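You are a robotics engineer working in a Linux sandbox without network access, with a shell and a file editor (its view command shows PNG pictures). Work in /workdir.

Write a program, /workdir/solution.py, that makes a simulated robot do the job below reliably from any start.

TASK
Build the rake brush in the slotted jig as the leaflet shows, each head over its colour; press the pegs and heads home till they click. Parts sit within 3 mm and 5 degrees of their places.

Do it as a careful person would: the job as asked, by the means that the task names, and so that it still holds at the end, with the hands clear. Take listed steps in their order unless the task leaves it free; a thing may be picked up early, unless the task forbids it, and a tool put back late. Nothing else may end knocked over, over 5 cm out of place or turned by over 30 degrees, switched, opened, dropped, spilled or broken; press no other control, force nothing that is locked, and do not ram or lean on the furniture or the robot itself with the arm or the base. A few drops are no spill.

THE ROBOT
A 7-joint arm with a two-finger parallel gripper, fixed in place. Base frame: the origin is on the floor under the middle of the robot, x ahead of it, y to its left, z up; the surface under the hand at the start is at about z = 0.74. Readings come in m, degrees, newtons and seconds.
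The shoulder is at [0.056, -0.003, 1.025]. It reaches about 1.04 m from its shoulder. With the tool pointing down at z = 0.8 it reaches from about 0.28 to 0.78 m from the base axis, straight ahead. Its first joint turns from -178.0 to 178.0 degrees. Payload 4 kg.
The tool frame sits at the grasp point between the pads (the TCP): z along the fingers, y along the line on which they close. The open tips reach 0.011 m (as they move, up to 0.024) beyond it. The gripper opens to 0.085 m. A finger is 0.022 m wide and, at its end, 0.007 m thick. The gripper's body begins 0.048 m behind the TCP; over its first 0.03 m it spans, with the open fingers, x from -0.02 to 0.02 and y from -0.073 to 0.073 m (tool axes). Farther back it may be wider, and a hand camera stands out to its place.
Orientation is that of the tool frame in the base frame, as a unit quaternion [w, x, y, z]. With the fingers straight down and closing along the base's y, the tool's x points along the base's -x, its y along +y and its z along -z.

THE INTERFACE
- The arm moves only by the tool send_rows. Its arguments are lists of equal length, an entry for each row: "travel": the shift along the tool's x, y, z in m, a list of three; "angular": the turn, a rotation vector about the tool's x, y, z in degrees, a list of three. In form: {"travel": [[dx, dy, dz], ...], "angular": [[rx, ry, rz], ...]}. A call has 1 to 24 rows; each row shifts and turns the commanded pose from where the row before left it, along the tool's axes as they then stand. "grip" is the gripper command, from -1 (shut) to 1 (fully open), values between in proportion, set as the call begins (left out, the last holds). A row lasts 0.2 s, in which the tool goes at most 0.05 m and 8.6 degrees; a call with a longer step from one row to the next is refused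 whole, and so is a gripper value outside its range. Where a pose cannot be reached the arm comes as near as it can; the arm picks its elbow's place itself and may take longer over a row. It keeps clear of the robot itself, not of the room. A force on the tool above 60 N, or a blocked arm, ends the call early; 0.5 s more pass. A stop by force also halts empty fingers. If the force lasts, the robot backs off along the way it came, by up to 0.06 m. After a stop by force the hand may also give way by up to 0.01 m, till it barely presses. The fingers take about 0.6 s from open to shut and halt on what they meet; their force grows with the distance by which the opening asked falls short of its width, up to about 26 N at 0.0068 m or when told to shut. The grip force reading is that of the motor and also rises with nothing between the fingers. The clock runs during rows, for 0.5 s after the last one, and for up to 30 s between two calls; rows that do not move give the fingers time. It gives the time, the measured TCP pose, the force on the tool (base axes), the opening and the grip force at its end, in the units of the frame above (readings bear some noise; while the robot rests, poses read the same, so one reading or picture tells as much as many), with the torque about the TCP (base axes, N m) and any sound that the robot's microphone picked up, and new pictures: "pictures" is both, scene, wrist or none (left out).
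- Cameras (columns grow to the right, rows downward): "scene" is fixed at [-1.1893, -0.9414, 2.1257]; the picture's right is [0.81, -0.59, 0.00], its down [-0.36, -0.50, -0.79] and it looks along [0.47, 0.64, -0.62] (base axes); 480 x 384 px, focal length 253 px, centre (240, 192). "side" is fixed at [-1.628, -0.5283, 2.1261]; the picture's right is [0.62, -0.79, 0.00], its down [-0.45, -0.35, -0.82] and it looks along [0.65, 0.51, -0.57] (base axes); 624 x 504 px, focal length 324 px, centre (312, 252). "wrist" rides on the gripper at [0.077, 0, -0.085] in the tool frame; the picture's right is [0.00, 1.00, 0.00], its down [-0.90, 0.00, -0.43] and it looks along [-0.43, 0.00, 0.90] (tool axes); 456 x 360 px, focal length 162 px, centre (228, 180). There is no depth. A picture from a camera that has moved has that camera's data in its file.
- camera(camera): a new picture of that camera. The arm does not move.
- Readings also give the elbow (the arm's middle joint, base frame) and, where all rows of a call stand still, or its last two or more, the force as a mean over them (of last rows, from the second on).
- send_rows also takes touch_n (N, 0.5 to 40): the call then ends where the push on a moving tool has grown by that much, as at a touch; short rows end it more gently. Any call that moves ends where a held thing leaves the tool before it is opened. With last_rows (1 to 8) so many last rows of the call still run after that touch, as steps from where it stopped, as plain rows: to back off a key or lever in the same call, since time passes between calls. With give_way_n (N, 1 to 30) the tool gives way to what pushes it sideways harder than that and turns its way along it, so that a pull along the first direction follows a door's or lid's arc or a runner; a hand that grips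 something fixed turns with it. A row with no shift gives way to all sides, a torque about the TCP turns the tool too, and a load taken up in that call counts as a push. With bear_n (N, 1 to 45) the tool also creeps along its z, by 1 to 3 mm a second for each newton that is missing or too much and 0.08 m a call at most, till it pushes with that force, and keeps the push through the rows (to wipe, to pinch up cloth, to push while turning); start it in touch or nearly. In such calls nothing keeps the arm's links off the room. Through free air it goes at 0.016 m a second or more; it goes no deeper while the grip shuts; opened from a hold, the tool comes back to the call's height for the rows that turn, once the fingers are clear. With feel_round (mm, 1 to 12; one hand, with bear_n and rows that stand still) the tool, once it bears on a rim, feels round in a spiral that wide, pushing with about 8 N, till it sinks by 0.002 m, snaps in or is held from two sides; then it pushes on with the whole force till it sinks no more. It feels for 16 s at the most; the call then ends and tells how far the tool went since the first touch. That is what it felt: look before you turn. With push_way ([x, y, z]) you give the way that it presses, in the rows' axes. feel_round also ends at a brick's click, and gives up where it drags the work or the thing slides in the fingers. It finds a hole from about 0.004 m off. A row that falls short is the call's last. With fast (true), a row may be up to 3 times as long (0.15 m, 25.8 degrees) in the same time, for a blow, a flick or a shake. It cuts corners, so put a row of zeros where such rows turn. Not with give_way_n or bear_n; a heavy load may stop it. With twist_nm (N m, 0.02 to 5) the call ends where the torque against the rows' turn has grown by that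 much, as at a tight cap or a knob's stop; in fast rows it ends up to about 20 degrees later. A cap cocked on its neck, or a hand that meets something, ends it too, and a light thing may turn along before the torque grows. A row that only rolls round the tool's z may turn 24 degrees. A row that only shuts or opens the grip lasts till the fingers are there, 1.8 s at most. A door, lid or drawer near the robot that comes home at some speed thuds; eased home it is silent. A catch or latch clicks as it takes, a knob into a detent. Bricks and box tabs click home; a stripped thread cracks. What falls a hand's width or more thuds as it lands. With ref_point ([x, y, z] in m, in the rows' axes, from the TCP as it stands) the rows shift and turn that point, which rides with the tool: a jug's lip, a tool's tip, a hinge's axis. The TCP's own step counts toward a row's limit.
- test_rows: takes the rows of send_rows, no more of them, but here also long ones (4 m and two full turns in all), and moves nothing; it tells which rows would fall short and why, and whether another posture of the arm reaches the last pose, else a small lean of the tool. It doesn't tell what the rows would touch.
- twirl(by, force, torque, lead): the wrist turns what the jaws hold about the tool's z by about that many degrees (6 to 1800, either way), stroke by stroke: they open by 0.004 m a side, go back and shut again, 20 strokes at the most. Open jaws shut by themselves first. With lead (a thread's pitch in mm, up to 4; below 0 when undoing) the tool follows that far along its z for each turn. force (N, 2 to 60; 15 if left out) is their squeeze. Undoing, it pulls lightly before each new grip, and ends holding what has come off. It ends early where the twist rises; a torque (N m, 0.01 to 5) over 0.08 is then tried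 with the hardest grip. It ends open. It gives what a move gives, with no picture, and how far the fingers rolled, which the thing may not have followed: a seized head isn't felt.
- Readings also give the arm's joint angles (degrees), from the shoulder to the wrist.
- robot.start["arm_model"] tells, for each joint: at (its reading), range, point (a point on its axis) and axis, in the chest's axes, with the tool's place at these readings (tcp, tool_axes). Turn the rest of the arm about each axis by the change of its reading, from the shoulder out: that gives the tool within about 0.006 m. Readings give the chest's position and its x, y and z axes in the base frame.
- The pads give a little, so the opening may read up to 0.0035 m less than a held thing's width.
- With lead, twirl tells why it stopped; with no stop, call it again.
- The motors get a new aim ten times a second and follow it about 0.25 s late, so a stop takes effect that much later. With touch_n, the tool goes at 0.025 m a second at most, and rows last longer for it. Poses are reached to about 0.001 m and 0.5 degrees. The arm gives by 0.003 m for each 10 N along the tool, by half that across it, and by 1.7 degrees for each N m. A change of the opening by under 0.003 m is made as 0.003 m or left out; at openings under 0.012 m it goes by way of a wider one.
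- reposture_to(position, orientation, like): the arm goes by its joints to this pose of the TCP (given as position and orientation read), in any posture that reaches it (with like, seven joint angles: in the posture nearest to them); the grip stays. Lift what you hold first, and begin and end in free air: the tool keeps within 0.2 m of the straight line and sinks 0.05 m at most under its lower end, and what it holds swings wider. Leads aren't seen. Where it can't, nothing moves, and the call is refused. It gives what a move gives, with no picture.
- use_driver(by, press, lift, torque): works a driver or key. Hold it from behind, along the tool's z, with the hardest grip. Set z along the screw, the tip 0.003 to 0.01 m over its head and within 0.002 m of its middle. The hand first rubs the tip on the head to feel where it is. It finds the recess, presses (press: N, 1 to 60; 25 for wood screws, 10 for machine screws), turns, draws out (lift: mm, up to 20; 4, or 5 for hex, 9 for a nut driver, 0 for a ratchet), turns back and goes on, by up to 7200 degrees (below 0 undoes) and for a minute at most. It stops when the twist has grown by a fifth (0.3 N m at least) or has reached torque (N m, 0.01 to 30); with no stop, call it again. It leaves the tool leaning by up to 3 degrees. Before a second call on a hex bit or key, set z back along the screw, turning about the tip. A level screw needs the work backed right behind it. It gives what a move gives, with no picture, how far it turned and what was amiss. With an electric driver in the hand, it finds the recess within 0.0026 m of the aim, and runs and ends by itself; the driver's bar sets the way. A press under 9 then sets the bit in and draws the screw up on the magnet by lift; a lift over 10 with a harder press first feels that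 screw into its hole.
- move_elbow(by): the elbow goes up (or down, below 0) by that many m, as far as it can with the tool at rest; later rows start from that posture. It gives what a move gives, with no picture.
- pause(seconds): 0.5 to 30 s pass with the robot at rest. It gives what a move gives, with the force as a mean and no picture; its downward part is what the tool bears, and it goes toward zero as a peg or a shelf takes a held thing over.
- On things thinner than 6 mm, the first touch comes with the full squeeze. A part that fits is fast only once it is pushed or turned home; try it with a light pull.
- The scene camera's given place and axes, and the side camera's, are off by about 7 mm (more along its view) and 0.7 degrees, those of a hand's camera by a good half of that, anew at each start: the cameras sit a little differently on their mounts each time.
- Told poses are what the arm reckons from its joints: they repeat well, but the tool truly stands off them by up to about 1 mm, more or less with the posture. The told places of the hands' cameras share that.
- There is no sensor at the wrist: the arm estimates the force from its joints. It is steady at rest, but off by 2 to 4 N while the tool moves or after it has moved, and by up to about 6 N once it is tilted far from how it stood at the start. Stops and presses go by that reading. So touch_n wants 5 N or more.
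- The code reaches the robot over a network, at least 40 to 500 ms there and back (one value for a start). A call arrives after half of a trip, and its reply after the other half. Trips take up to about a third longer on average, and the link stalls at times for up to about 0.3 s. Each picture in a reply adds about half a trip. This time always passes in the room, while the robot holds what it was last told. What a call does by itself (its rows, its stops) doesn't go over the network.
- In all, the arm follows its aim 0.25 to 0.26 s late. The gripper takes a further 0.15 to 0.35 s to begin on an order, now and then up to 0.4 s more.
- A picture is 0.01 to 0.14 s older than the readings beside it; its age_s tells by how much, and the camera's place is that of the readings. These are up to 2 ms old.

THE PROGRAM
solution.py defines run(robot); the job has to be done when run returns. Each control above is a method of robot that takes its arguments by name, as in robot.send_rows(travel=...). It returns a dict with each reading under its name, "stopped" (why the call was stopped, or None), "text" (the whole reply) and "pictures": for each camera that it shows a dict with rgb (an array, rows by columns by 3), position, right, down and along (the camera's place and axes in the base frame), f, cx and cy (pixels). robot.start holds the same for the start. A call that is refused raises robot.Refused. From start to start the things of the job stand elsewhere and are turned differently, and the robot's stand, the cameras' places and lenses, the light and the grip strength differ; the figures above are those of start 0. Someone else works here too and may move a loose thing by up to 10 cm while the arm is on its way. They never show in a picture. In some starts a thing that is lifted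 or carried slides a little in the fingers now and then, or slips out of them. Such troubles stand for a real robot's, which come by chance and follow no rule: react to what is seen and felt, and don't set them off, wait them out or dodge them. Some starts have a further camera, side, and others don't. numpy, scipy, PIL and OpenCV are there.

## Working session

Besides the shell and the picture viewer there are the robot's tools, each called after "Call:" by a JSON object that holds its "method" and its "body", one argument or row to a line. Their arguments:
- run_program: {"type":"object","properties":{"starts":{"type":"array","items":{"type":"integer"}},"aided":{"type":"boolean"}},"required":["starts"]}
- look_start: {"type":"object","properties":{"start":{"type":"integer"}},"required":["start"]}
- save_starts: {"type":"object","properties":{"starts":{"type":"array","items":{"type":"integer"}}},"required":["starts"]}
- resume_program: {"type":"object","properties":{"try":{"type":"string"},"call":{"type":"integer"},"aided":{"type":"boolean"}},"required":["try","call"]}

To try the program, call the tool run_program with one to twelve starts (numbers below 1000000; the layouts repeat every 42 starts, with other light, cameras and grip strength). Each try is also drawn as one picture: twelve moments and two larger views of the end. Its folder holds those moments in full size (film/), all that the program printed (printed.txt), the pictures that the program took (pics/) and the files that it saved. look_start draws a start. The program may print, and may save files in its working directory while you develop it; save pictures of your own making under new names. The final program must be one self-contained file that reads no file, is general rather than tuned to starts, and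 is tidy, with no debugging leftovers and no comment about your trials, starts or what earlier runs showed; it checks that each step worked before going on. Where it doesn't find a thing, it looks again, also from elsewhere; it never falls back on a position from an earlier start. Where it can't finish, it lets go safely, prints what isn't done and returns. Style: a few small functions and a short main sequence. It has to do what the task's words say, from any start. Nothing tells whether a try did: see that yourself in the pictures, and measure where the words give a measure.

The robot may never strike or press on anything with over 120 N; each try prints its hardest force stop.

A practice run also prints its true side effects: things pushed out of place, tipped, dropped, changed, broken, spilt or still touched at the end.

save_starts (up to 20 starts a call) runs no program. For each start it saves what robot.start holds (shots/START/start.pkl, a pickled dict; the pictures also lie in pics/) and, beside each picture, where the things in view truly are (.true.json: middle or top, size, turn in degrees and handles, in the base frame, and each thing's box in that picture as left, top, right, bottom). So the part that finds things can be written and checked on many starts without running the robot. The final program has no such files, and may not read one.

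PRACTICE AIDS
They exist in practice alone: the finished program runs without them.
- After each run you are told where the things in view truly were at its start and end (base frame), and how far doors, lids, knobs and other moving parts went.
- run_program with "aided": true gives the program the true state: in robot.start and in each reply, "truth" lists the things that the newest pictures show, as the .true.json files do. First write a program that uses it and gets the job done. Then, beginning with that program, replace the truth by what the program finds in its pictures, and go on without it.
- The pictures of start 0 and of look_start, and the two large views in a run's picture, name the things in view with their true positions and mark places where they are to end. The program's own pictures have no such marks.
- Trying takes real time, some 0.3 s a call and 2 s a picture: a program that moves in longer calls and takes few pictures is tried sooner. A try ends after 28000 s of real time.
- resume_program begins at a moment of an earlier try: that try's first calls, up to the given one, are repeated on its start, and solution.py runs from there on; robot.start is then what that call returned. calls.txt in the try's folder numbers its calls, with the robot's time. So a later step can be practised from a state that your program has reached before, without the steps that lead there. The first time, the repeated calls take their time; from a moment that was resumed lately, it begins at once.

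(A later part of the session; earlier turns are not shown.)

Call:
{"method": "run_program", "body": {
  "starts": [50412,63013,71415,84016,92417,105018,126020,147021]
}}

```text
start 50412: the program ran to its end; ended at 1102 s after 573 calls; force stops 0; side effects: none; picture: runs/052_start50412/film.png
truly, at the start (base frame, m): brush stock middle [0.563, 0.074, 0.751], turned -66.0 degrees; brush yoke middle [0.638, -0.288, 0.745], turned -84.0 degrees; short cane middle [0.737, 0.172, 0.778], turned -90.0 degrees; short cane middle [0.737, 0.131, 0.778], turned -90.0 degrees; short cane middle [0.737, 0.09, 0.778], turned -90.0 degrees; short cane middle [0.737, 0.049, 0.778], turned -90.0 degrees; short cane middle [0.737, 0.008, 0.778], turned -90.0 degrees; flax brush head middle [0.743, -0.151, 0.749], turned -151.0 degrees; pine brush head middle [0.575, -0.305, 0.749], turned 49.0 degrees; rush brush head middle [0.522, -0.296, 0.749], turned 31.0 degrees; heather brush head middle [0.592, -0.095, 0.749], turned 160.0 degrees; hemp brush head middle [0.748, -0.365, 0.749], turned -108.0 degrees; locking peg middle [0.561, -0.199, 0.746], turned -57.0 degrees; locking peg middle [0.485, -0.14, 0.746], turned -100.0 degrees
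truly, at the end (base frame, m): brush stock middle [0.67, -0.1, 0.802], turned -90.0 degrees; brush yoke middle [0.67, -0.101, 0.868], turned -90.0 degrees; flax brush head middle [0.67, -0.055, 0.928], turned 78.0 degrees; pine brush head middle [0.67, -0.078, 0.928], turned 90.0 degrees; rush brush head middle [0.67, -0.1, 0.928], turned 121.0 degrees; heather brush head middle [0.67, -0.122, 0.928], turned 101.0 degrees; hemp brush head middle [0.67, -0.144, 0.928], turned 105.0 degrees; locking peg middle [0.67, -0.034, 0.866], turned 122.0 degrees; locking peg middle [0.67, -0.166, 0.866], turned -118.0 degrees; rake brush leaflet middle [0.892, -0.069, 0.873], turned -90.0 degrees
The brush is built.

start 63013: the program ran to its end; ended at 1191 s after 651 calls; force stops 0; side effects: none; picture: runs/052_start63013/film.png
truly, at the start (base frame, m): brush stock middle [0.557, 0.04, 0.751], turned -73.0 degrees; brush yoke middle [0.733, -0.1, 0.745], turned 96.0 degrees; short cane middle [0.737, 0.172, 0.778], turned -90.0 degrees; short cane middle [0.737, 0.131, 0.778], turned -90.0 degrees; short cane middle [0.737, 0.09, 0.778], turned -90.0 degrees; flax brush head middle [0.742, -0.448, 0.749], turned 73.0 degrees; pine brush head middle [0.552, -0.276, 0.749], turned 4.0 degrees; rush brush head middle [0.529, -0.118, 0.749], turned 45.0 degrees; heather brush head middle [0.753, -0.193, 0.755], turned -7.0 degrees; hemp brush head middle [0.578, -0.124, 0.749], turned -171.0 degrees; locking peg middle [0.658, 0.012, 0.746], turned -101.0 degrees; locking peg middle [0.553, -0.227, 0.746], turned 3.0 degrees; madder ink bottle middle [0.56, -0.49, 0.775], turned -95.0 degrees; rake brush leaflet middle [0.894, -0.1, 0.873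], turned -90.0 degrees; walnut ink bottle middle [0.66, -0.505, 0.775], turned -86.0 degrees
truly, at the end (base frame, m): brush stock middle [0.67, -0.1, 0.802], turned -90.0 degrees; brush yoke middle [0.67, -0.1, 0.868], turned 90.0 degrees; flax brush head middle [0.67, -0.055, 0.928], turned 76.0 degrees; pine brush head middle [0.67, -0.078, 0.928], turned 89.0 degrees; rush brush head middle [0.67, -0.1, 0.928], turned 88.0 degrees; heather brush head middle [0.67, -0.122, 0.928], turned 134.0 degrees; hemp brush head middle [0.67, -0.144, 0.928], turned 128.0 degrees; locking peg middle [0.67, -0.166, 0.866], turned -111.0 degrees; locking peg middle [0.67, -0.034, 0.867], turned 115.0 degrees; rake brush leaflet middle [0.894, -0.1, 0.873], turned -90.0 degrees
Trying again: the arm was stopped: the held thing left the tool; the commanded pose is now the measured one.
The brush is built.

start 71415: the program ran to its end; ended at 1415 s after 834 calls; force stops 0; side effects: none; picture: runs/052_start71415/film.png
truly, at the start (base frame, m): brush stock middle [0.536, 0.082, 0.751], turned -102.0 degrees; brush yoke middle [0.545, -0.424, 0.745], turned 135.0 degrees; short cane middle [0.687, 0.122, 0.778], turned -90.0 degrees; short cane middle [0.687, 0.081, 0.778], turned -90.0 degrees; short cane middle [0.687, 0.04, 0.778], turned -90.0 degrees; short cane middle [0.687, -0.001, 0.778], turned -90.0 degrees; short cane middle [0.687, -0.042, 0.778], turned -90.0 degrees; flax brush head middle [0.701, -0.126, 0.749], turned -27.0 degrees; pine brush head middle [0.713, -0.413, 0.749], turned 8.0 degrees; rush brush head middle [0.522, -0.087, 0.749], turned -19.0 degrees; heather brush head middle [0.529, -0.134, 0.749],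 turned -58.0 degrees; hemp brush head middle [0.459, -0.15, 0.749], turned 106.0 degrees; locking peg middle [0.617, -0.064, 0.746], turned -71.0 degrees; locking peg middle [0.714, -0.168, 0.746], turned -43.0 degrees; rake brush leaflet middle [0.835, -0.08, 0.873], turned -91.0 degrees; twine bridle middle [0.51, 0.235, 0.749], turned -90.0 degrees
truly, at the end (base frame, m): brush stock middle [0.62, -0.15, 0.802], turned -90.0 degrees; brush yoke middle [0.62, -0.15, 0.868], turned 90.0 degrees; flax brush head middle [0.62, -0.105, 0.928], turned 78.0 degrees; pine brush head middle [0.62, -0.129, 0.928], turned -159.0 degrees; rush brush head middle [0.62, -0.151, 0.928], turned 90.0 degrees; heather brush head middle [0.62, -0.172, 0.928], turned 96.0 degrees; hemp brush head middle [0.62, -0.194, 0.928], turned 80.0 degrees; locking peg middle [0.62, -0.084, 0.867], turned 104.0 degrees; locking peg middle [0.62, -0.216, 0.867], turned -152.0 degrees; rake brush leaflet middle [0.835, -0.08, 0.873], turned -91.0 degrees
Trying again: the flax head didn't go in.
The brush is built.

start 84016: the program ran to its end; ended at 1300 s after 635 calls; force stops 0; side effects: none; picture: runs/052_start84016/film.png
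truly, at the start (base frame, m): brush stock middle [0.593, 0.118, 0.751], turned -105.0 degrees; brush yoke middle [0.539, -0.314, 0.745], turned 128.0 degrees; flax brush head middle [0.736, -0.237, 0.758], turned 37.0 degrees; pine brush head middle [0.515, -0.121, 0.749], turned 11.0 degrees; rush brush head middle [0.646, -0.219, 0.755], turned 131.0 degrees; heather brush head middle [0.554, -0.056, 0.749], turned -159.0 degrees; hemp brush head middle [0.488, -0.313, 0.749], turned -145.0 degrees; locking peg middle [0.519, -0.034, 0.746], turned -78.0 degrees; madder ink bottle middle [0.56, -0.49, 0.775], turned -95.0 degrees; woad ink bottle middle [0.56, -0.565, 0.775], turned -84.0 degrees
truly, at the end (base frame, m): brush stock middle [0.67, -0.1, 0.802], turned -90.0 degrees; brush yoke middle [0.67, -0.1, 0.868], turned 90.0 degrees; flax brush head middle [0.67, -0.055, 0.928], turned 50.0 degrees; pine brush head middle [0.67, -0.078, 0.928], turned 89.0 degrees; rush brush head middle [0.67, -0.1, 0.928], turned 73.0 degrees; heather brush head middle [0.67, -0.122, 0.928], turned 93.0 degrees; hemp brush head middle [0.67, -0.144, 0.928], turned 86.0 degrees; locking peg middle [0.67, -0.166, 0.866], turned -122.0 degrees; locking peg middle [0.67, -0.034, 0.866], turned 132.0 degrees; rake brush leaflet middle [0.894, -0.1, 0.873], turned -90.0 degrees
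Trying again: the peg didn't go in.
The brush is built.

start 92417: the program ran to its end; ended at 1047 s after 571 calls; force stops 0; side effects: none; picture: runs/052_start92417/film.png
truly, at the start (base frame, m): brush stock middle [0.381, 0.103, 0.751], turned -93.0 degrees; brush yoke middle [0.405, -0.178, 0.745], turned 62.0 degrees; short cane middle [0.587, 0.172, 0.778], turned -90.0 degrees; short cane middle [0.587, 0.131, 0.778], turned -90.0 degrees; short cane middle [0.587, 0.09, 0.778], turned -90.0 degrees; short cane middle [0.587, 0.049, 0.778], turned -90.0 degrees; short cane middle [0.587, 0.008, 0.778], turned -90.0 degrees; flax brush head middle [0.59, -0.073, 0.749], turned -140.0 degrees; pine brush head middle [0.448, -0.217, 0.749], turned 143.0 degrees; rush brush head middle [0.355, -0.206, 0.755], turned 78.0 degrees; heather brush head middle [0.442, -0.181, 0.749], turned -21.0 degrees; hemp brush head middle [0.45, -0.35, 0.749], turned -76.0 degrees; locking peg middle [0.501, 0.258, 0.746], turned -26.0 degrees; locking peg middle [0.479, 0.131, 0.746], turned -18.0 degrees; rake brush leaflet middle [0.723, -0.03, 0.873], turned -87.0 degrees; twine bridle middle [0.41, 0.285, 0.749], turned -90.0 degrees
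truly, at the end (base frame, m): brush stock middle [0.52, -0.1, 0.802], turned -90.0 degrees; brush yoke middle [0.521, -0.101, 0.868], turned 90.0 degrees; short cane middle [0.521, -0.078, 0.875], turned -89.0 degrees; short cane middle [0.521, -0.123, 0.875], turned -180.0 degrees; flax brush head middle [0.52, -0.056, 0.928], turned 100.0 degrees; pine brush head middle [0.52, -0.078, 0.928], turned 118.0 degrees; rush brush head middle [0.52, -0.1, 0.928], turned 76.0 degrees; heather brush head middle [0.52, -0.122, 0.928], turned -169.0 degrees; hemp brush head middle [0.52, -0.145, 0.928], turned 92.0 degrees; locking peg middle [0.52, -0.034, 0.866], turned 57.0 degrees; locking peg middle [0.52, -0.166, 0.865], turned -117.0 degrees; rake brush leaflet middle [0.723, -0.03, 0.873], turned -87.0 degrees
The brush is built.

start 105018: the program ran to its end; ended at 1129 s after 613 calls; force stops 0; side effects: none; picture: runs/052_start105018/film.png
truly, at the start (base frame, m): brush stock middle [0.546, 0.097, 0.751], turned -96.0 degrees; brush yoke middle [0.548, -0.206, 0.745], turned -5.0 degrees; short cane middle [0.737, 0.222, 0.778], turned -90.0 degrees; short cane middle [0.737, 0.181, 0.778], turned -90.0 degrees; short cane middle [0.737, 0.14, 0.778], turned -90.0 degrees; short cane middle [0.737, 0.099, 0.778], turned -90.0 degrees; short cane middle [0.737, 0.058, 0.778], turned -90.0 degrees; pine brush head middle [0.795, -0.314, 0.749], turned 38.0 degrees; rush brush head middle [0.505, -0.134, 0.749], turned 55.0 degrees; heather brush head middle [0.545, -0.171, 0.755], turned 152.0 degrees; hemp brush head middle [0.542, -0.05, 0.749], turned -156.0 degrees; twine bridle middle [0.56, 0.335, 0.749], turned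 -90.0 degrees; brass collar middle [0.56, 0.41, 0.751], turned -90.0 degrees; new tuft middle [0.66, 0.38, 0.777], turned -90.0 degrees
truly, at the end (base frame, m): brush stock middle [0.67, -0.05, 0.802], turned -90.0 degrees; brush yoke middle [0.67, -0.05, 0.868], turned 90.0 degrees; flax brush head middle [0.67, -0.006, 0.928], turned 103.0 degrees; pine brush head middle [0.67, -0.028, 0.928], turned 88.0 degrees; rush brush head middle [0.67, -0.05, 0.928], turned 89.0 degrees; heather brush head middle [0.67, -0.072, 0.928], turned 121.0 degrees; hemp brush head middle [0.67, -0.094, 0.928], turned 91.0 degrees; locking peg middle [0.67, -0.116, 0.866], turned -107.0 degrees; locking peg middle [0.67, 0.016, 0.866], turned 152.0 degrees; rake brush leaflet middle [0.894, -0.05, 0.873], turned -90.0 degrees
The brush is built.

start 126020: the program ran to its end; ended at 1069 s after 596 calls; force stops 0; side effects: none; picture: runs/052_start126020/film.png
truly, at the start (base frame, m): brush stock middle [0.461, 0.131, 0.751], turned -88.0 degrees; brush yoke middle [0.434, -0.133, 0.745], turned 72.0 degrees; short cane middle [0.637, 0.222, 0.778], turned -90.0 degrees; short cane middle [0.637, 0.181, 0.778], turned -90.0 degrees; short cane middle [0.637, 0.14, 0.778], turned -90.0 degrees; short cane middle [0.637, 0.099, 0.778], turned -90.0 degrees; short cane middle [0.637, 0.058, 0.778], turned -90.0 degrees; flax brush head middle [0.559, -0.338, 0.757], turned -140.0 degrees; pine brush head middle [0.64, -0.29, 0.755], turned -37.0 degrees; rush brush head middle [0.671, -0.326, 0.749], turned -94.0 degrees; heather brush head middle [0.447, -0.141, 0.758], turned 45.0 degrees; hemp brush head middle [0.406, -0.068, 0.749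], turned 78.0 degrees; locking peg middle [0.558, 0.129, 0.746], turned 111.0 degrees; locking peg middle [0.61, 0.254, 0.746], turned -26.0 degrees; rake brush leaflet middle [0.767, -0.075, 0.873], turned -88.0 degrees; twine bridle middle [0.46, 0.335, 0.749], turned -90.0 degrees
truly, at the end (base frame, m): brush stock middle [0.57, -0.05, 0.802], turned -90.0 degrees; brush yoke middle [0.57, -0.05, 0.868], turned 90.0 degrees; short cane middle [0.57, -0.028, 0.875], turned -89.0 degrees; short cane middle [0.571, -0.094, 0.875], turned 0.0 degrees; flax brush head middle [0.57, -0.005, 0.928], turned 106.0 degrees; pine brush head middle [0.57, -0.028, 0.928], turned -143.0 degrees; rush brush head middle [0.57, -0.05, 0.928], turned 64.0 degrees; heather brush head middle [0.57, -0.073, 0.928], turned 80.0 degrees; hemp brush head middle [0.57, -0.094, 0.928], turned 91.0 degrees; locking peg middle [0.57, -0.116, 0.866], turned -149.0 degrees; locking peg middle [0.57, 0.016, 0.866], turned 106.0 degrees; rake brush leaflet middle [0.767, -0.075, 0.873], turned -88.0 degrees
The brush is built.

start 147021: the program ran to its end; ended at 1140 s after 629 calls; force stops 0; side effects: none; picture: runs/052_start147021/film.png
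truly, at the start (base frame, m): brush stock middle [0.572, 0.064, 0.751], turned -103.0 degrees; brush yoke middle [0.55, -0.324, 0.745], turned -8.0 degrees; short cane middle [0.737, 0.172, 0.778], turned -90.0 degrees; short cane middle [0.737, 0.131, 0.778], turned -90.0 degrees; short cane middle [0.737, 0.09, 0.778], turned -90.0 degrees; short cane middle [0.737, 0.049, 0.778], turned -90.0 degrees; short cane middle [0.737, 0.008, 0.778], turned -90.0 degrees; flax brush head middle [0.678, -0.17, 0.749], turned 85.0 degrees; pine brush head middle [0.536, -0.158, 0.749], turned 1.0 degrees; rush brush head middle [0.55, -0.264, 0.749], turned 111.0 degrees; heather brush head middle [0.725, -0.429, 0.749], turned 90.0 degrees; hemp brush head middle [0.528, -0.088, 0.749], turned 65.0 degrees; twine bridle middle [0.56, 0.285, 0.749], turned -90.0 degrees
truly, at the end (base frame, m): brush stock middle [0.67, -0.1, 0.802], turned -90.0 degrees; brush yoke middle [0.671, -0.1, 0.868], turned 90.0 degrees; flax brush head middle [0.67, -0.055, 0.928], turned 123.0 degrees; pine brush head middle [0.67, -0.078, 0.928], turned 91.0 degrees; rush brush head middle [0.67, -0.1, 0.928], turned 24.0 degrees; heather brush head middle [0.671, -0.122, 0.928], turned -50.0 degrees; hemp brush head middle [0.67, -0.144, 0.928], turned 87.0 degrees; locking peg middle [0.67, -0.034, 0.865], turned 176.0 degrees; locking peg middle [0.67, -0.166, 0.866], turned -144.0 degrees; rake brush leaflet middle [0.892, -0.054, 0.873], turned -90.0 degrees
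Trying again: the arm was stopped: the held thing left the tool; the commanded pose is now the measured one.
The brush is built.
```

Call:
{"method": "run_program", "body": {
  "starts": [168022,210023,252024,294025,336027,378028,420009]
}}

```text
start 168022: the program ran to its end; ended at 971 s after 567 calls; force stops 0; side effects: none; picture: runs/053_start168022/film.png
truly, at the start (base frame, m): brush stock middle [0.491, 0.021, 0.751], turned -87.0 degrees; brush yoke middle [0.544, -0.264, 0.745], turned -92.0 degrees; short cane middle [0.687, 0.122, 0.778], turned -90.0 degrees; short cane middle [0.687, 0.081, 0.778], turned -90.0 degrees; short cane middle [0.687, 0.04, 0.778], turned -90.0 degrees; short cane middle [0.687, -0.001, 0.778], turned -90.0 degrees; short cane middle [0.687, -0.042, 0.778], turned -90.0 degrees; flax brush head middle [0.429, -0.154, 0.749], turned 30.0 degrees; pine brush head middle [0.451, -0.213, 0.749], turned -112.0 degrees; rush brush head middle [0.65, -0.487, 0.749], turned -22.0 degrees; heather brush head middle [0.595, -0.285, 0.755], turned -129.0 degrees; hemp brush head middle [0.592, -0.355, 0.749], turned -89.0 degrees; locking peg middle [0.532, -0.095, 0.746], turned 6.0 degrees; locking peg middle [0.609, 0.051, 0.746], turned -120.0 degrees; twine bridle middle [0.51, 0.235, 0.749], turned -90.0 degrees; new tuft middle [0.61, 0.28, 0.777], turned -90.0 degrees
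truly, at the end (base frame, m): brush stock middle [0.62, -0.15, 0.802], turned -90.0 degrees; brush yoke middle [0.62, -0.151, 0.868], turned -90.0 degrees; flax brush head middle [0.62, -0.106, 0.928], turned 89.0 degrees; pine brush head middle [0.62, -0.128, 0.928], turned 91.0 degrees; rush brush head middle [0.62, -0.15, 0.928], turned 91.0 degrees; heather brush head middle [0.62, -0.172, 0.928], turned 14.0 degrees; hemp brush head middle [0.62, -0.195, 0.928], turned 91.0 degrees; locking peg middle [0.62, -0.084, 0.866], turned 126.0 degrees; locking peg middle [0.62, -0.216, 0.865], turned -90.0 degrees; rake brush leaflet middle [0.816, -0.224, 0.873], turned -90.0 degrees
Trying again: the fingers missed the heather head.
The brush is built.

start 210023: the program ran to its end; ended at 1369 s after 711 calls; force stops 0; side effects: none; picture: runs/053_start210023/film.png
truly, at the start (base frame, m): brush stock middle [0.554, -0.009, 0.751], turned -83.0 degrees; brush yoke middle [0.465, -0.392, 0.745], turned -101.0 degrees; short cane middle [0.687, 0.072, 0.778], turned -90.0 degrees; short cane middle [0.687, 0.031, 0.778], turned -90.0 degrees; flax brush head middle [0.56, -0.187, 0.749], turned 94.0 degrees; pine brush head middle [0.552, -0.503, 0.749], turned -73.0 degrees; rush brush head middle [0.53, -0.246, 0.749], turned 170.0 degrees; locking peg middle [0.625, 0.136, 0.746], turned -114.0 degrees; madder ink bottle middle [0.51, -0.59, 0.775], turned -95.0 degrees
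truly, at the end (base frame, m): brush stock middle [0.62, -0.2, 0.802], turned -90.0 degrees; brush yoke middle [0.62, -0.2, 0.868], turned -90.0 degrees; flax brush head middle [0.621, -0.156, 0.928], turned 76.0 degrees; pine brush head middle [0.62, -0.179, 0.928], turned 89.0 degrees; rush brush head middle [0.621, -0.2, 0.928], turned 77.0 degrees; heather brush head middle [0.621, -0.222, 0.928], turned 56.0 degrees; hemp brush head middle [0.62, -0.244, 0.928], turned 67.0 degrees; locking peg middle [0.62, -0.266, 0.866], turned 64.0 degrees; locking peg middle [0.62, -0.134, 0.866], turned 94.0 degrees; rake brush leaflet middle [0.83, -0.218, 0.873], turned -90.0 degrees
Trying again: the arm was stopped: the held thing left the tool; the commanded pose is now the measured one.
Trying again: the arm was stopped: the held thing left the tool; the commanded pose is now the measured one.
Trying again: the arm was stopped: the held thing left the tool; the commanded pose is now the measured one.
The brush is built.

start 252024: the program ran to its end; ended at 1223 s after 670 calls; force stops 0; side effects: none; picture: runs/053_start252024/film.png
truly, at the start (base frame, m): brush stock middle [0.327, 0.362, 0.751], turned -54.0 degrees; brush yoke middle [0.683, 0.119, 0.745], turned 155.0 degrees; short cane middle [0.4, 0.572, 0.778], turned -45.0 degrees; short cane middle [0.429, 0.543, 0.778], turned -45.0 degrees; short cane middle [0.457, 0.514, 0.778], turned -45.0 degrees; short cane middle [0.486, 0.485, 0.778], turned -45.0 degrees; short cane middle [0.515, 0.456, 0.778], turned -45.0 degrees; flax brush head middle [0.638, 0.151, 0.759], turned 70.0 degrees; pine brush head middle [0.466, 0.268, 0.749], turned 104.0 degrees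; rush brush head middle [0.598, 0.254, 0.749], turned -128.0 degrees; heather brush head middle [0.461, 0.175, 0.749], turned 136.0 degrees; hemp brush head middle [0.601, 0.109, 0.754], turned -49.0 degrees; locking peg middle [0.527, 0.27, 0.746], turned 89.0 degrees; locking peg middle [0.618, 0.398, 0.746], turned -62.0 degrees; twine bridle middle [0.194, 0.527, 0.749], turned -45.0 degrees; new tuft middle [0.233, 0.629, 0.777], turned -45.0 degrees
truly, at the end (base frame, m): brush stock middle [0.545, 0.332, 0.802], turned -45.0 degrees; brush yoke middle [0.545, 0.332, 0.868], turned 135.0 degrees; flax brush head middle [0.513, 0.364, 0.928], turned -93.0 degrees; pine brush head middle [0.529, 0.348, 0.928], turned 136.0 degrees; rush brush head middle [0.545, 0.332, 0.928], turned 124.0 degrees; heather brush head middle [0.561, 0.316, 0.928], turned 137.0 degrees; hemp brush head middle [0.576, 0.301, 0.928], turned 6.0 degrees; locking peg middle [0.498, 0.379, 0.866], turned 167.0 degrees; locking peg middle [0.592, 0.286, 0.866], turned -87.0 degrees; rake brush leaflet middle [0.692, 0.509, 0.873], turned -45.0 degrees
Trying again: the arm was stopped: the held thing left the tool; the commanded pose is now the measured one.
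Trying again: the arm was stopped: the held thing left the tool; the commanded pose is now the measured one.
The brush is built.

start 294025: the program ran to its end; ended at 1134 s after 627 calls; force stops 0; side effects: none; picture: runs/053_start294025/film.png
truly, at the start (base frame, m): brush stock middle [0.574, 0.048, 0.751], turned -67.0 degrees; brush yoke middle [0.496, -0.301, 0.745], turned 77.0 degrees; short cane middle [0.737, 0.172, 0.778], turned -90.0 degrees; short cane middle [0.737, 0.131, 0.778], turned -90.0 degrees; short cane middle [0.737, 0.09, 0.778], turned -90.0 degrees; short cane middle [0.737, 0.049, 0.778], turned -90.0 degrees; short cane middle [0.737, 0.008, 0.778], turned -90.0 degrees; flax brush head middle [0.587, -0.328, 0.749], turned 156.0 degrees; pine brush head middle [0.601, -0.222, 0.749], turned 48.0 degrees; rush brush head middle [0.553, -0.257, 0.749], turned -99.0 degrees; heather brush head middle [0.517, -0.105, 0.749], turned 59.0 degrees; hemp brush head middle [0.757, -0.131, 0.749], turned 129.0 degrees; locking peg middle [0.579, -0.123, 0.746], turned -93.0 degrees; twine bridle middle [0.56, 0.285, 0.749], turned -90.0 degrees; brass collar middle [0.56, 0.36, 0.751], turned -90.0 degrees; new tuft middle [0.66, 0.33, 0.777], turned -90.0 degrees
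truly, at the end (base frame, m): brush stock middle [0.67, -0.1, 0.802], turned -90.0 degrees; brush yoke middle [0.67, -0.1, 0.868], turned 90.0 degrees; short cane middle [0.671, -0.144, 0.875], turned -91.0 degrees; flax brush head middle [0.67, -0.055, 0.928], turned 92.0 degrees; pine brush head middle [0.67, -0.077, 0.928], turned 89.0 degrees; rush brush head middle [0.67, -0.1, 0.928], turned 91.0 degrees; heather brush head middle [0.67, -0.122, 0.928], turned 89.0 degrees; hemp brush head middle [0.67, -0.144, 0.928], turned 103.0 degrees; locking peg middle [0.67, -0.034, 0.866], turned 108.0 degrees; locking peg middle [0.67, -0.166, 0.866], turned -117.0 degrees; rake brush leaflet middle [0.894, -0.1, 0.873], turned -90.0 degrees
Trying again: the peg didn't go in.
The brush is built.

start 336027: the program ran to its end; ended at 989 s after 614 calls; force stops 0; side effects: none; picture: runs/053_start336027/film.png
truly, at the start (base frame, m): brush stock middle [0.553, 0.141, 0.751], turned -88.0 degrees; brush yoke middle [0.515, -0.055, 0.745], turned 40.0 degrees; short cane middle [0.737, 0.181, 0.778], turned -90.0 degrees; short cane middle [0.737, 0.14, 0.778], turned -90.0 degrees; short cane middle [0.737, 0.099, 0.778], turned -90.0 degrees; short cane middle [0.737, 0.058, 0.778], turned -90.0 degrees; flax brush head middle [0.613, -0.073, 0.749], turned -81.0 degrees; pine brush head middle [0.533, -0.26, 0.749], turned 37.0 degrees; rush brush head middle [0.559, -0.124, 0.749], turned 83.0 degrees; heather brush head middle [0.47, -0.13, 0.754], turned -126.0 degrees; hemp brush head middle [0.685, -0.174, 0.761], turned 162.0 degrees; locking peg middle [0.632, 0.303, 0.746], turned -73.0 degrees; locking peg middle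 [0.651, 0.113, 0.746], turned 7.0 degrees
truly, at the end (base frame, m): brush stock middle [0.67, -0.05, 0.802], turned -90.0 degrees; brush yoke middle [0.67, -0.05, 0.868], turned 90.0 degrees; flax brush head middle [0.67, -0.006, 0.928], turned 83.0 degrees; pine brush head middle [0.67, -0.028, 0.928], turned 91.0 degrees; rush brush head middle [0.67, -0.05, 0.928], turned 89.0 degrees; heather brush head middle [0.671, -0.072, 0.928], turned 99.0 degrees; hemp brush head middle [0.67, -0.095, 0.928], turned 78.0 degrees; locking peg middle [0.67, 0.016, 0.866], turned 152.0 degrees; locking peg middle [0.67, -0.116, 0.865], turned -121.0 degrees; rake brush leaflet middle [0.875, -0.031, 0.873], turned -93.0 degrees
The brush is built.

start 378028: the program ran to its end; ended at 1515 s after 671 calls; force stops 0; side effects: none; picture: runs/053_start378028/film.png
truly, at the start (base frame, m): brush stock middle [0.552, 0.027, 0.751], turned -111.0 degrees; brush yoke middle [0.816, -0.431, 0.745], turned 55.0 degrees; short cane middle [0.737, 0.122, 0.778], turned -90.0 degrees; short cane middle [0.737, 0.081, 0.778], turned -90.0 degrees; short cane middle [0.737, 0.04, 0.778], turned -90.0 degrees; short cane middle [0.737, -0.001, 0.778], turned -90.0 degrees; short cane middle [0.737, -0.042, 0.778], turned -90.0 degrees; flax brush head middle [0.608, -0.478, 0.749], turned 8.0 degrees; pine brush head middle [0.754, -0.256, 0.755], turned -41.0 degrees; rush brush head middle [0.485, -0.232, 0.749], turned -148.0 degrees; heather brush head middle [0.545, -0.277, 0.749], turned 6.0 degrees; hemp brush head middle [0.574, -0.099, 0.749], turned -172.0 degrees; locking peg middle [0.548, -0.156, 0.746], turned 107.0 degrees;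 twine bridle middle [0.56, 0.235, 0.749], turned -90.0 degrees; brass collar middle [0.56, 0.31, 0.751], turned -90.0 degrees; new tuft middle [0.66, 0.28, 0.777], turned -90.0 degrees
truly, at the end (base frame, m): brush stock middle [0.67, -0.15, 0.802], turned -90.0 degrees; brush yoke middle [0.67, -0.15, 0.868], turned -90.0 degrees; flax brush head middle [0.67, -0.106, 0.928], turned 84.0 degrees; pine brush head middle [0.67, -0.128, 0.928], turned 80.0 degrees; rush brush head middle [0.67, -0.15, 0.928], turned 87.0 degrees; heather brush head middle [0.67, -0.172, 0.928], turned 87.0 degrees; hemp brush head middle [0.67, -0.194, 0.928], turned 75.0 degrees; locking peg middle [0.67, -0.084, 0.867], turned 106.0 degrees; locking peg middle [0.67, -0.216, 0.866], turned -118.0 degrees; rake brush leaflet middle [0.892, -0.127, 0.873], turned -92.0 degrees
Trying again: the arm was stopped: the held thing left the tool; the commanded pose is now the measured one.
The brush is built.

start 420009: the program ran to its end; ended at 1392 s after 762 calls; force stops 0; side effects: none; picture: runs/053_start420009/film.png
truly, at the start (base frame, m): brush stock middle [0.542, -0.005, 0.751], turned -84.0 degrees; brush yoke middle [0.803, -0.409, 0.745], turned -142.0 degrees; short cane middle [0.737, 0.172, 0.778], turned -90.0 degrees; short cane middle [0.737, 0.131, 0.778], turned -90.0 degrees; short cane middle [0.737, 0.09, 0.778], turned -90.0 degrees; short cane middle [0.737, 0.049, 0.778], turned -90.0 degrees; short cane middle [0.737, 0.008, 0.778], turned -90.0 degrees; flax brush head middle [0.703, -0.403, 0.757], turned -24.0 degrees; pine brush head middle [0.519, -0.332, 0.749], turned -49.0 degrees; rush brush head middle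 [0.581, -0.331, 0.749], turned 118.0 degrees; heather brush head middle [0.639, -0.336, 0.749], turned 77.0 degrees; hemp brush head middle [0.589, -0.262, 0.749], turned -110.0 degrees; twine bridle middle [0.56, 0.285, 0.749], turned -90.0 degrees; brass collar middle [0.56, 0.36, 0.751], turned -90.0 degrees; new tuft middle [0.66, 0.33, 0.777], turned -90.0 degrees; clamp ring middle [0.56, 0.44, 0.744], turned -90.0 degrees
truly, at the end (base frame, m): brush stock middle [0.67, -0.1, 0.802], turned -90.0 degrees; brush yoke middle [0.67, -0.1, 0.868], turned -90.0 degrees; flax brush head middle [0.67, -0.055, 0.928], turned 134.0 degrees; pine brush head middle [0.67, -0.078, 0.928], turned 80.0 degrees; rush brush head middle [0.67, -0.1, 0.928], turned 55.0 degrees; heather brush head middle [0.67, -0.122, 0.928], turned 91.0 degrees; hemp brush head middle [0.67, -0.144, 0.928], turned 84.0 degrees; locking peg middle [0.67, -0.166, 0.866], turned -135.0 degrees; locking peg middle [0.67, -0.034, 0.866], turned 132.0 degrees; rake brush leaflet middle [0.894, -0.1, 0.873], turned -90.0 degrees
Trying again: a part slipped out of the fingers.
Trying again: the arm was stopped: the held thing left the tool; the commanded pose is now the measured one.
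The brush is built.
```

```bash
cd /workdir; ls runs/052_start50412; sed -n 200,204p runs/052_start50412/calls.txt | cut -c1-250; for d in runs/05[23]_*; do echo $d $(grep -c -i "snap" $d/calls.txt) $(grep -c -i "thud" $d/calls.txt); done
```

```text
calls.txt
film
film.png
pics
printed.txt
solution.py
200 408.5 s send_rows
201 409.9 s send_rows
202 411.2 s send_rows
203 413.1 s send_rows
204 415.4 s send_rows
runs/052_start105018 0 0
runs/052_start126020 0 0
runs/052_start147021 0 0
runs/052_start50412 0 0
runs/052_start63013 0 0
runs/052_start71415 0 0
runs/052_start84016 0 0
runs/052_start92417 0 0
runs/053_start168022 0 0
runs/053_start210023 0 0
runs/053_start252024 0 0
runs/053_start294025 0 0
runs/053_start336027 0 0
runs/053_start378028 0 0
runs/053_start420009 0 0
```

```bash
cd /workdir; cmp solution.py runs/053_start420009/solution.py && cmp solution.py runs/052_start50412/solution.py && echo same; cat runs/05[23]_*/printed.txt | sort | uniq -c; for d in runs/05[23]_*; do echo -n "$(grep -c 'left the tool\|slipped' $d/printed.txt) "; done; echo; python - <<'E'
import cv2,numpy as np,glob
fs=sorted(glob.glob('/workdir/runs/053_*/film.png'))[:6]
ims=[cv2.imread(f)[600:,706:1213] for f in fs]
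cv2.imwrite('/tmp/z.png',np.vstack([np.hstack(ims[:3]),np.hstack(ims[3:])]))
E
```

```text
same
     15 The brush is built.
      1 Trying again: a part slipped out of the fingers.
      9 Trying again: the arm was stopped: the held thing left the tool; the commanded pose is now the measured one.
      1 Trying again: the fingers missed the heather head.
      1 Trying again: the flax head didn't go in.
      2 Trying again: the peg didn't go in.
0 0 1 0 1 0 0 0 0 3 2 0 0 1 2 
```

View /tmp/z.png

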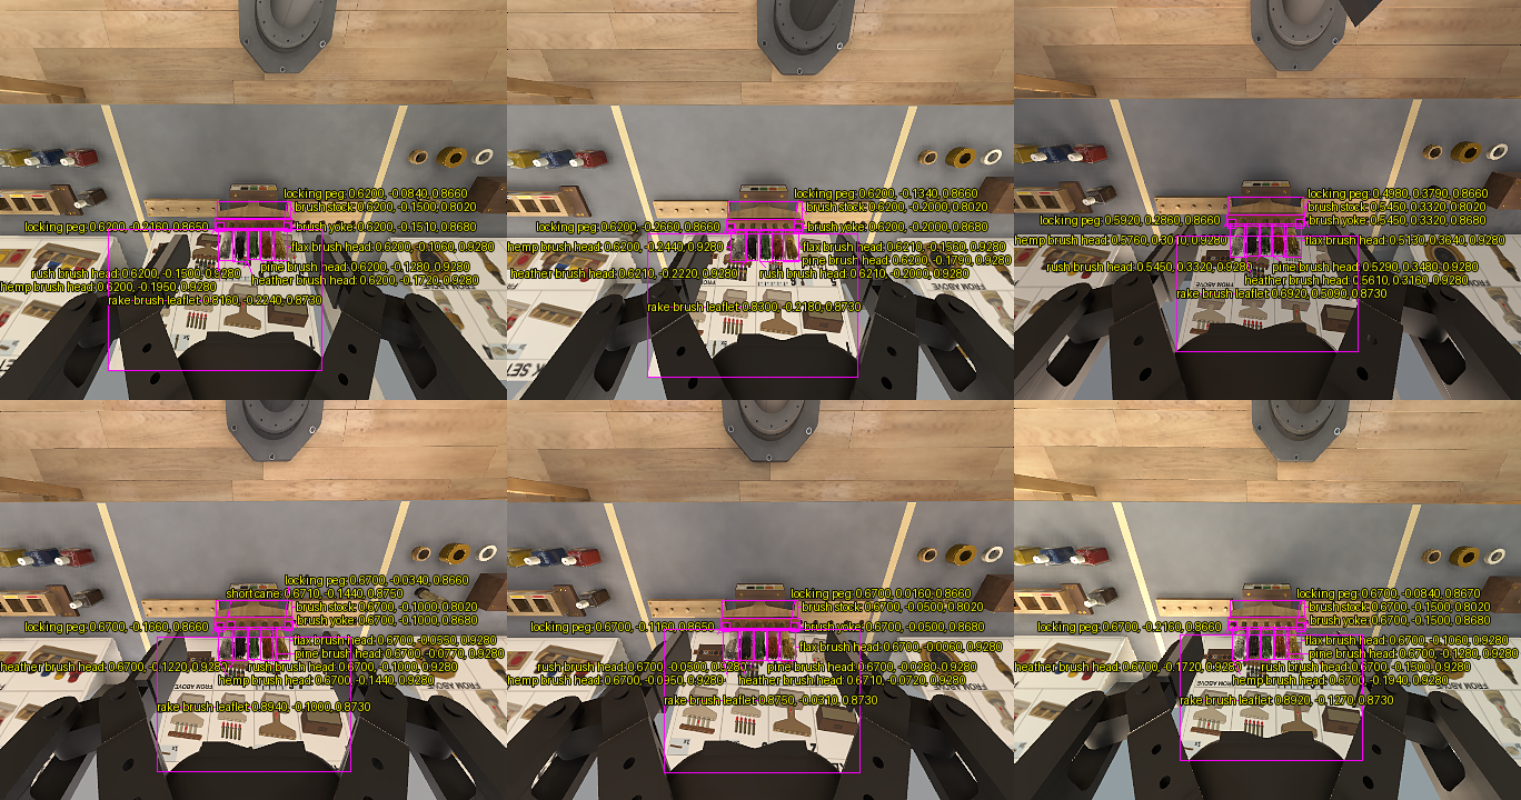

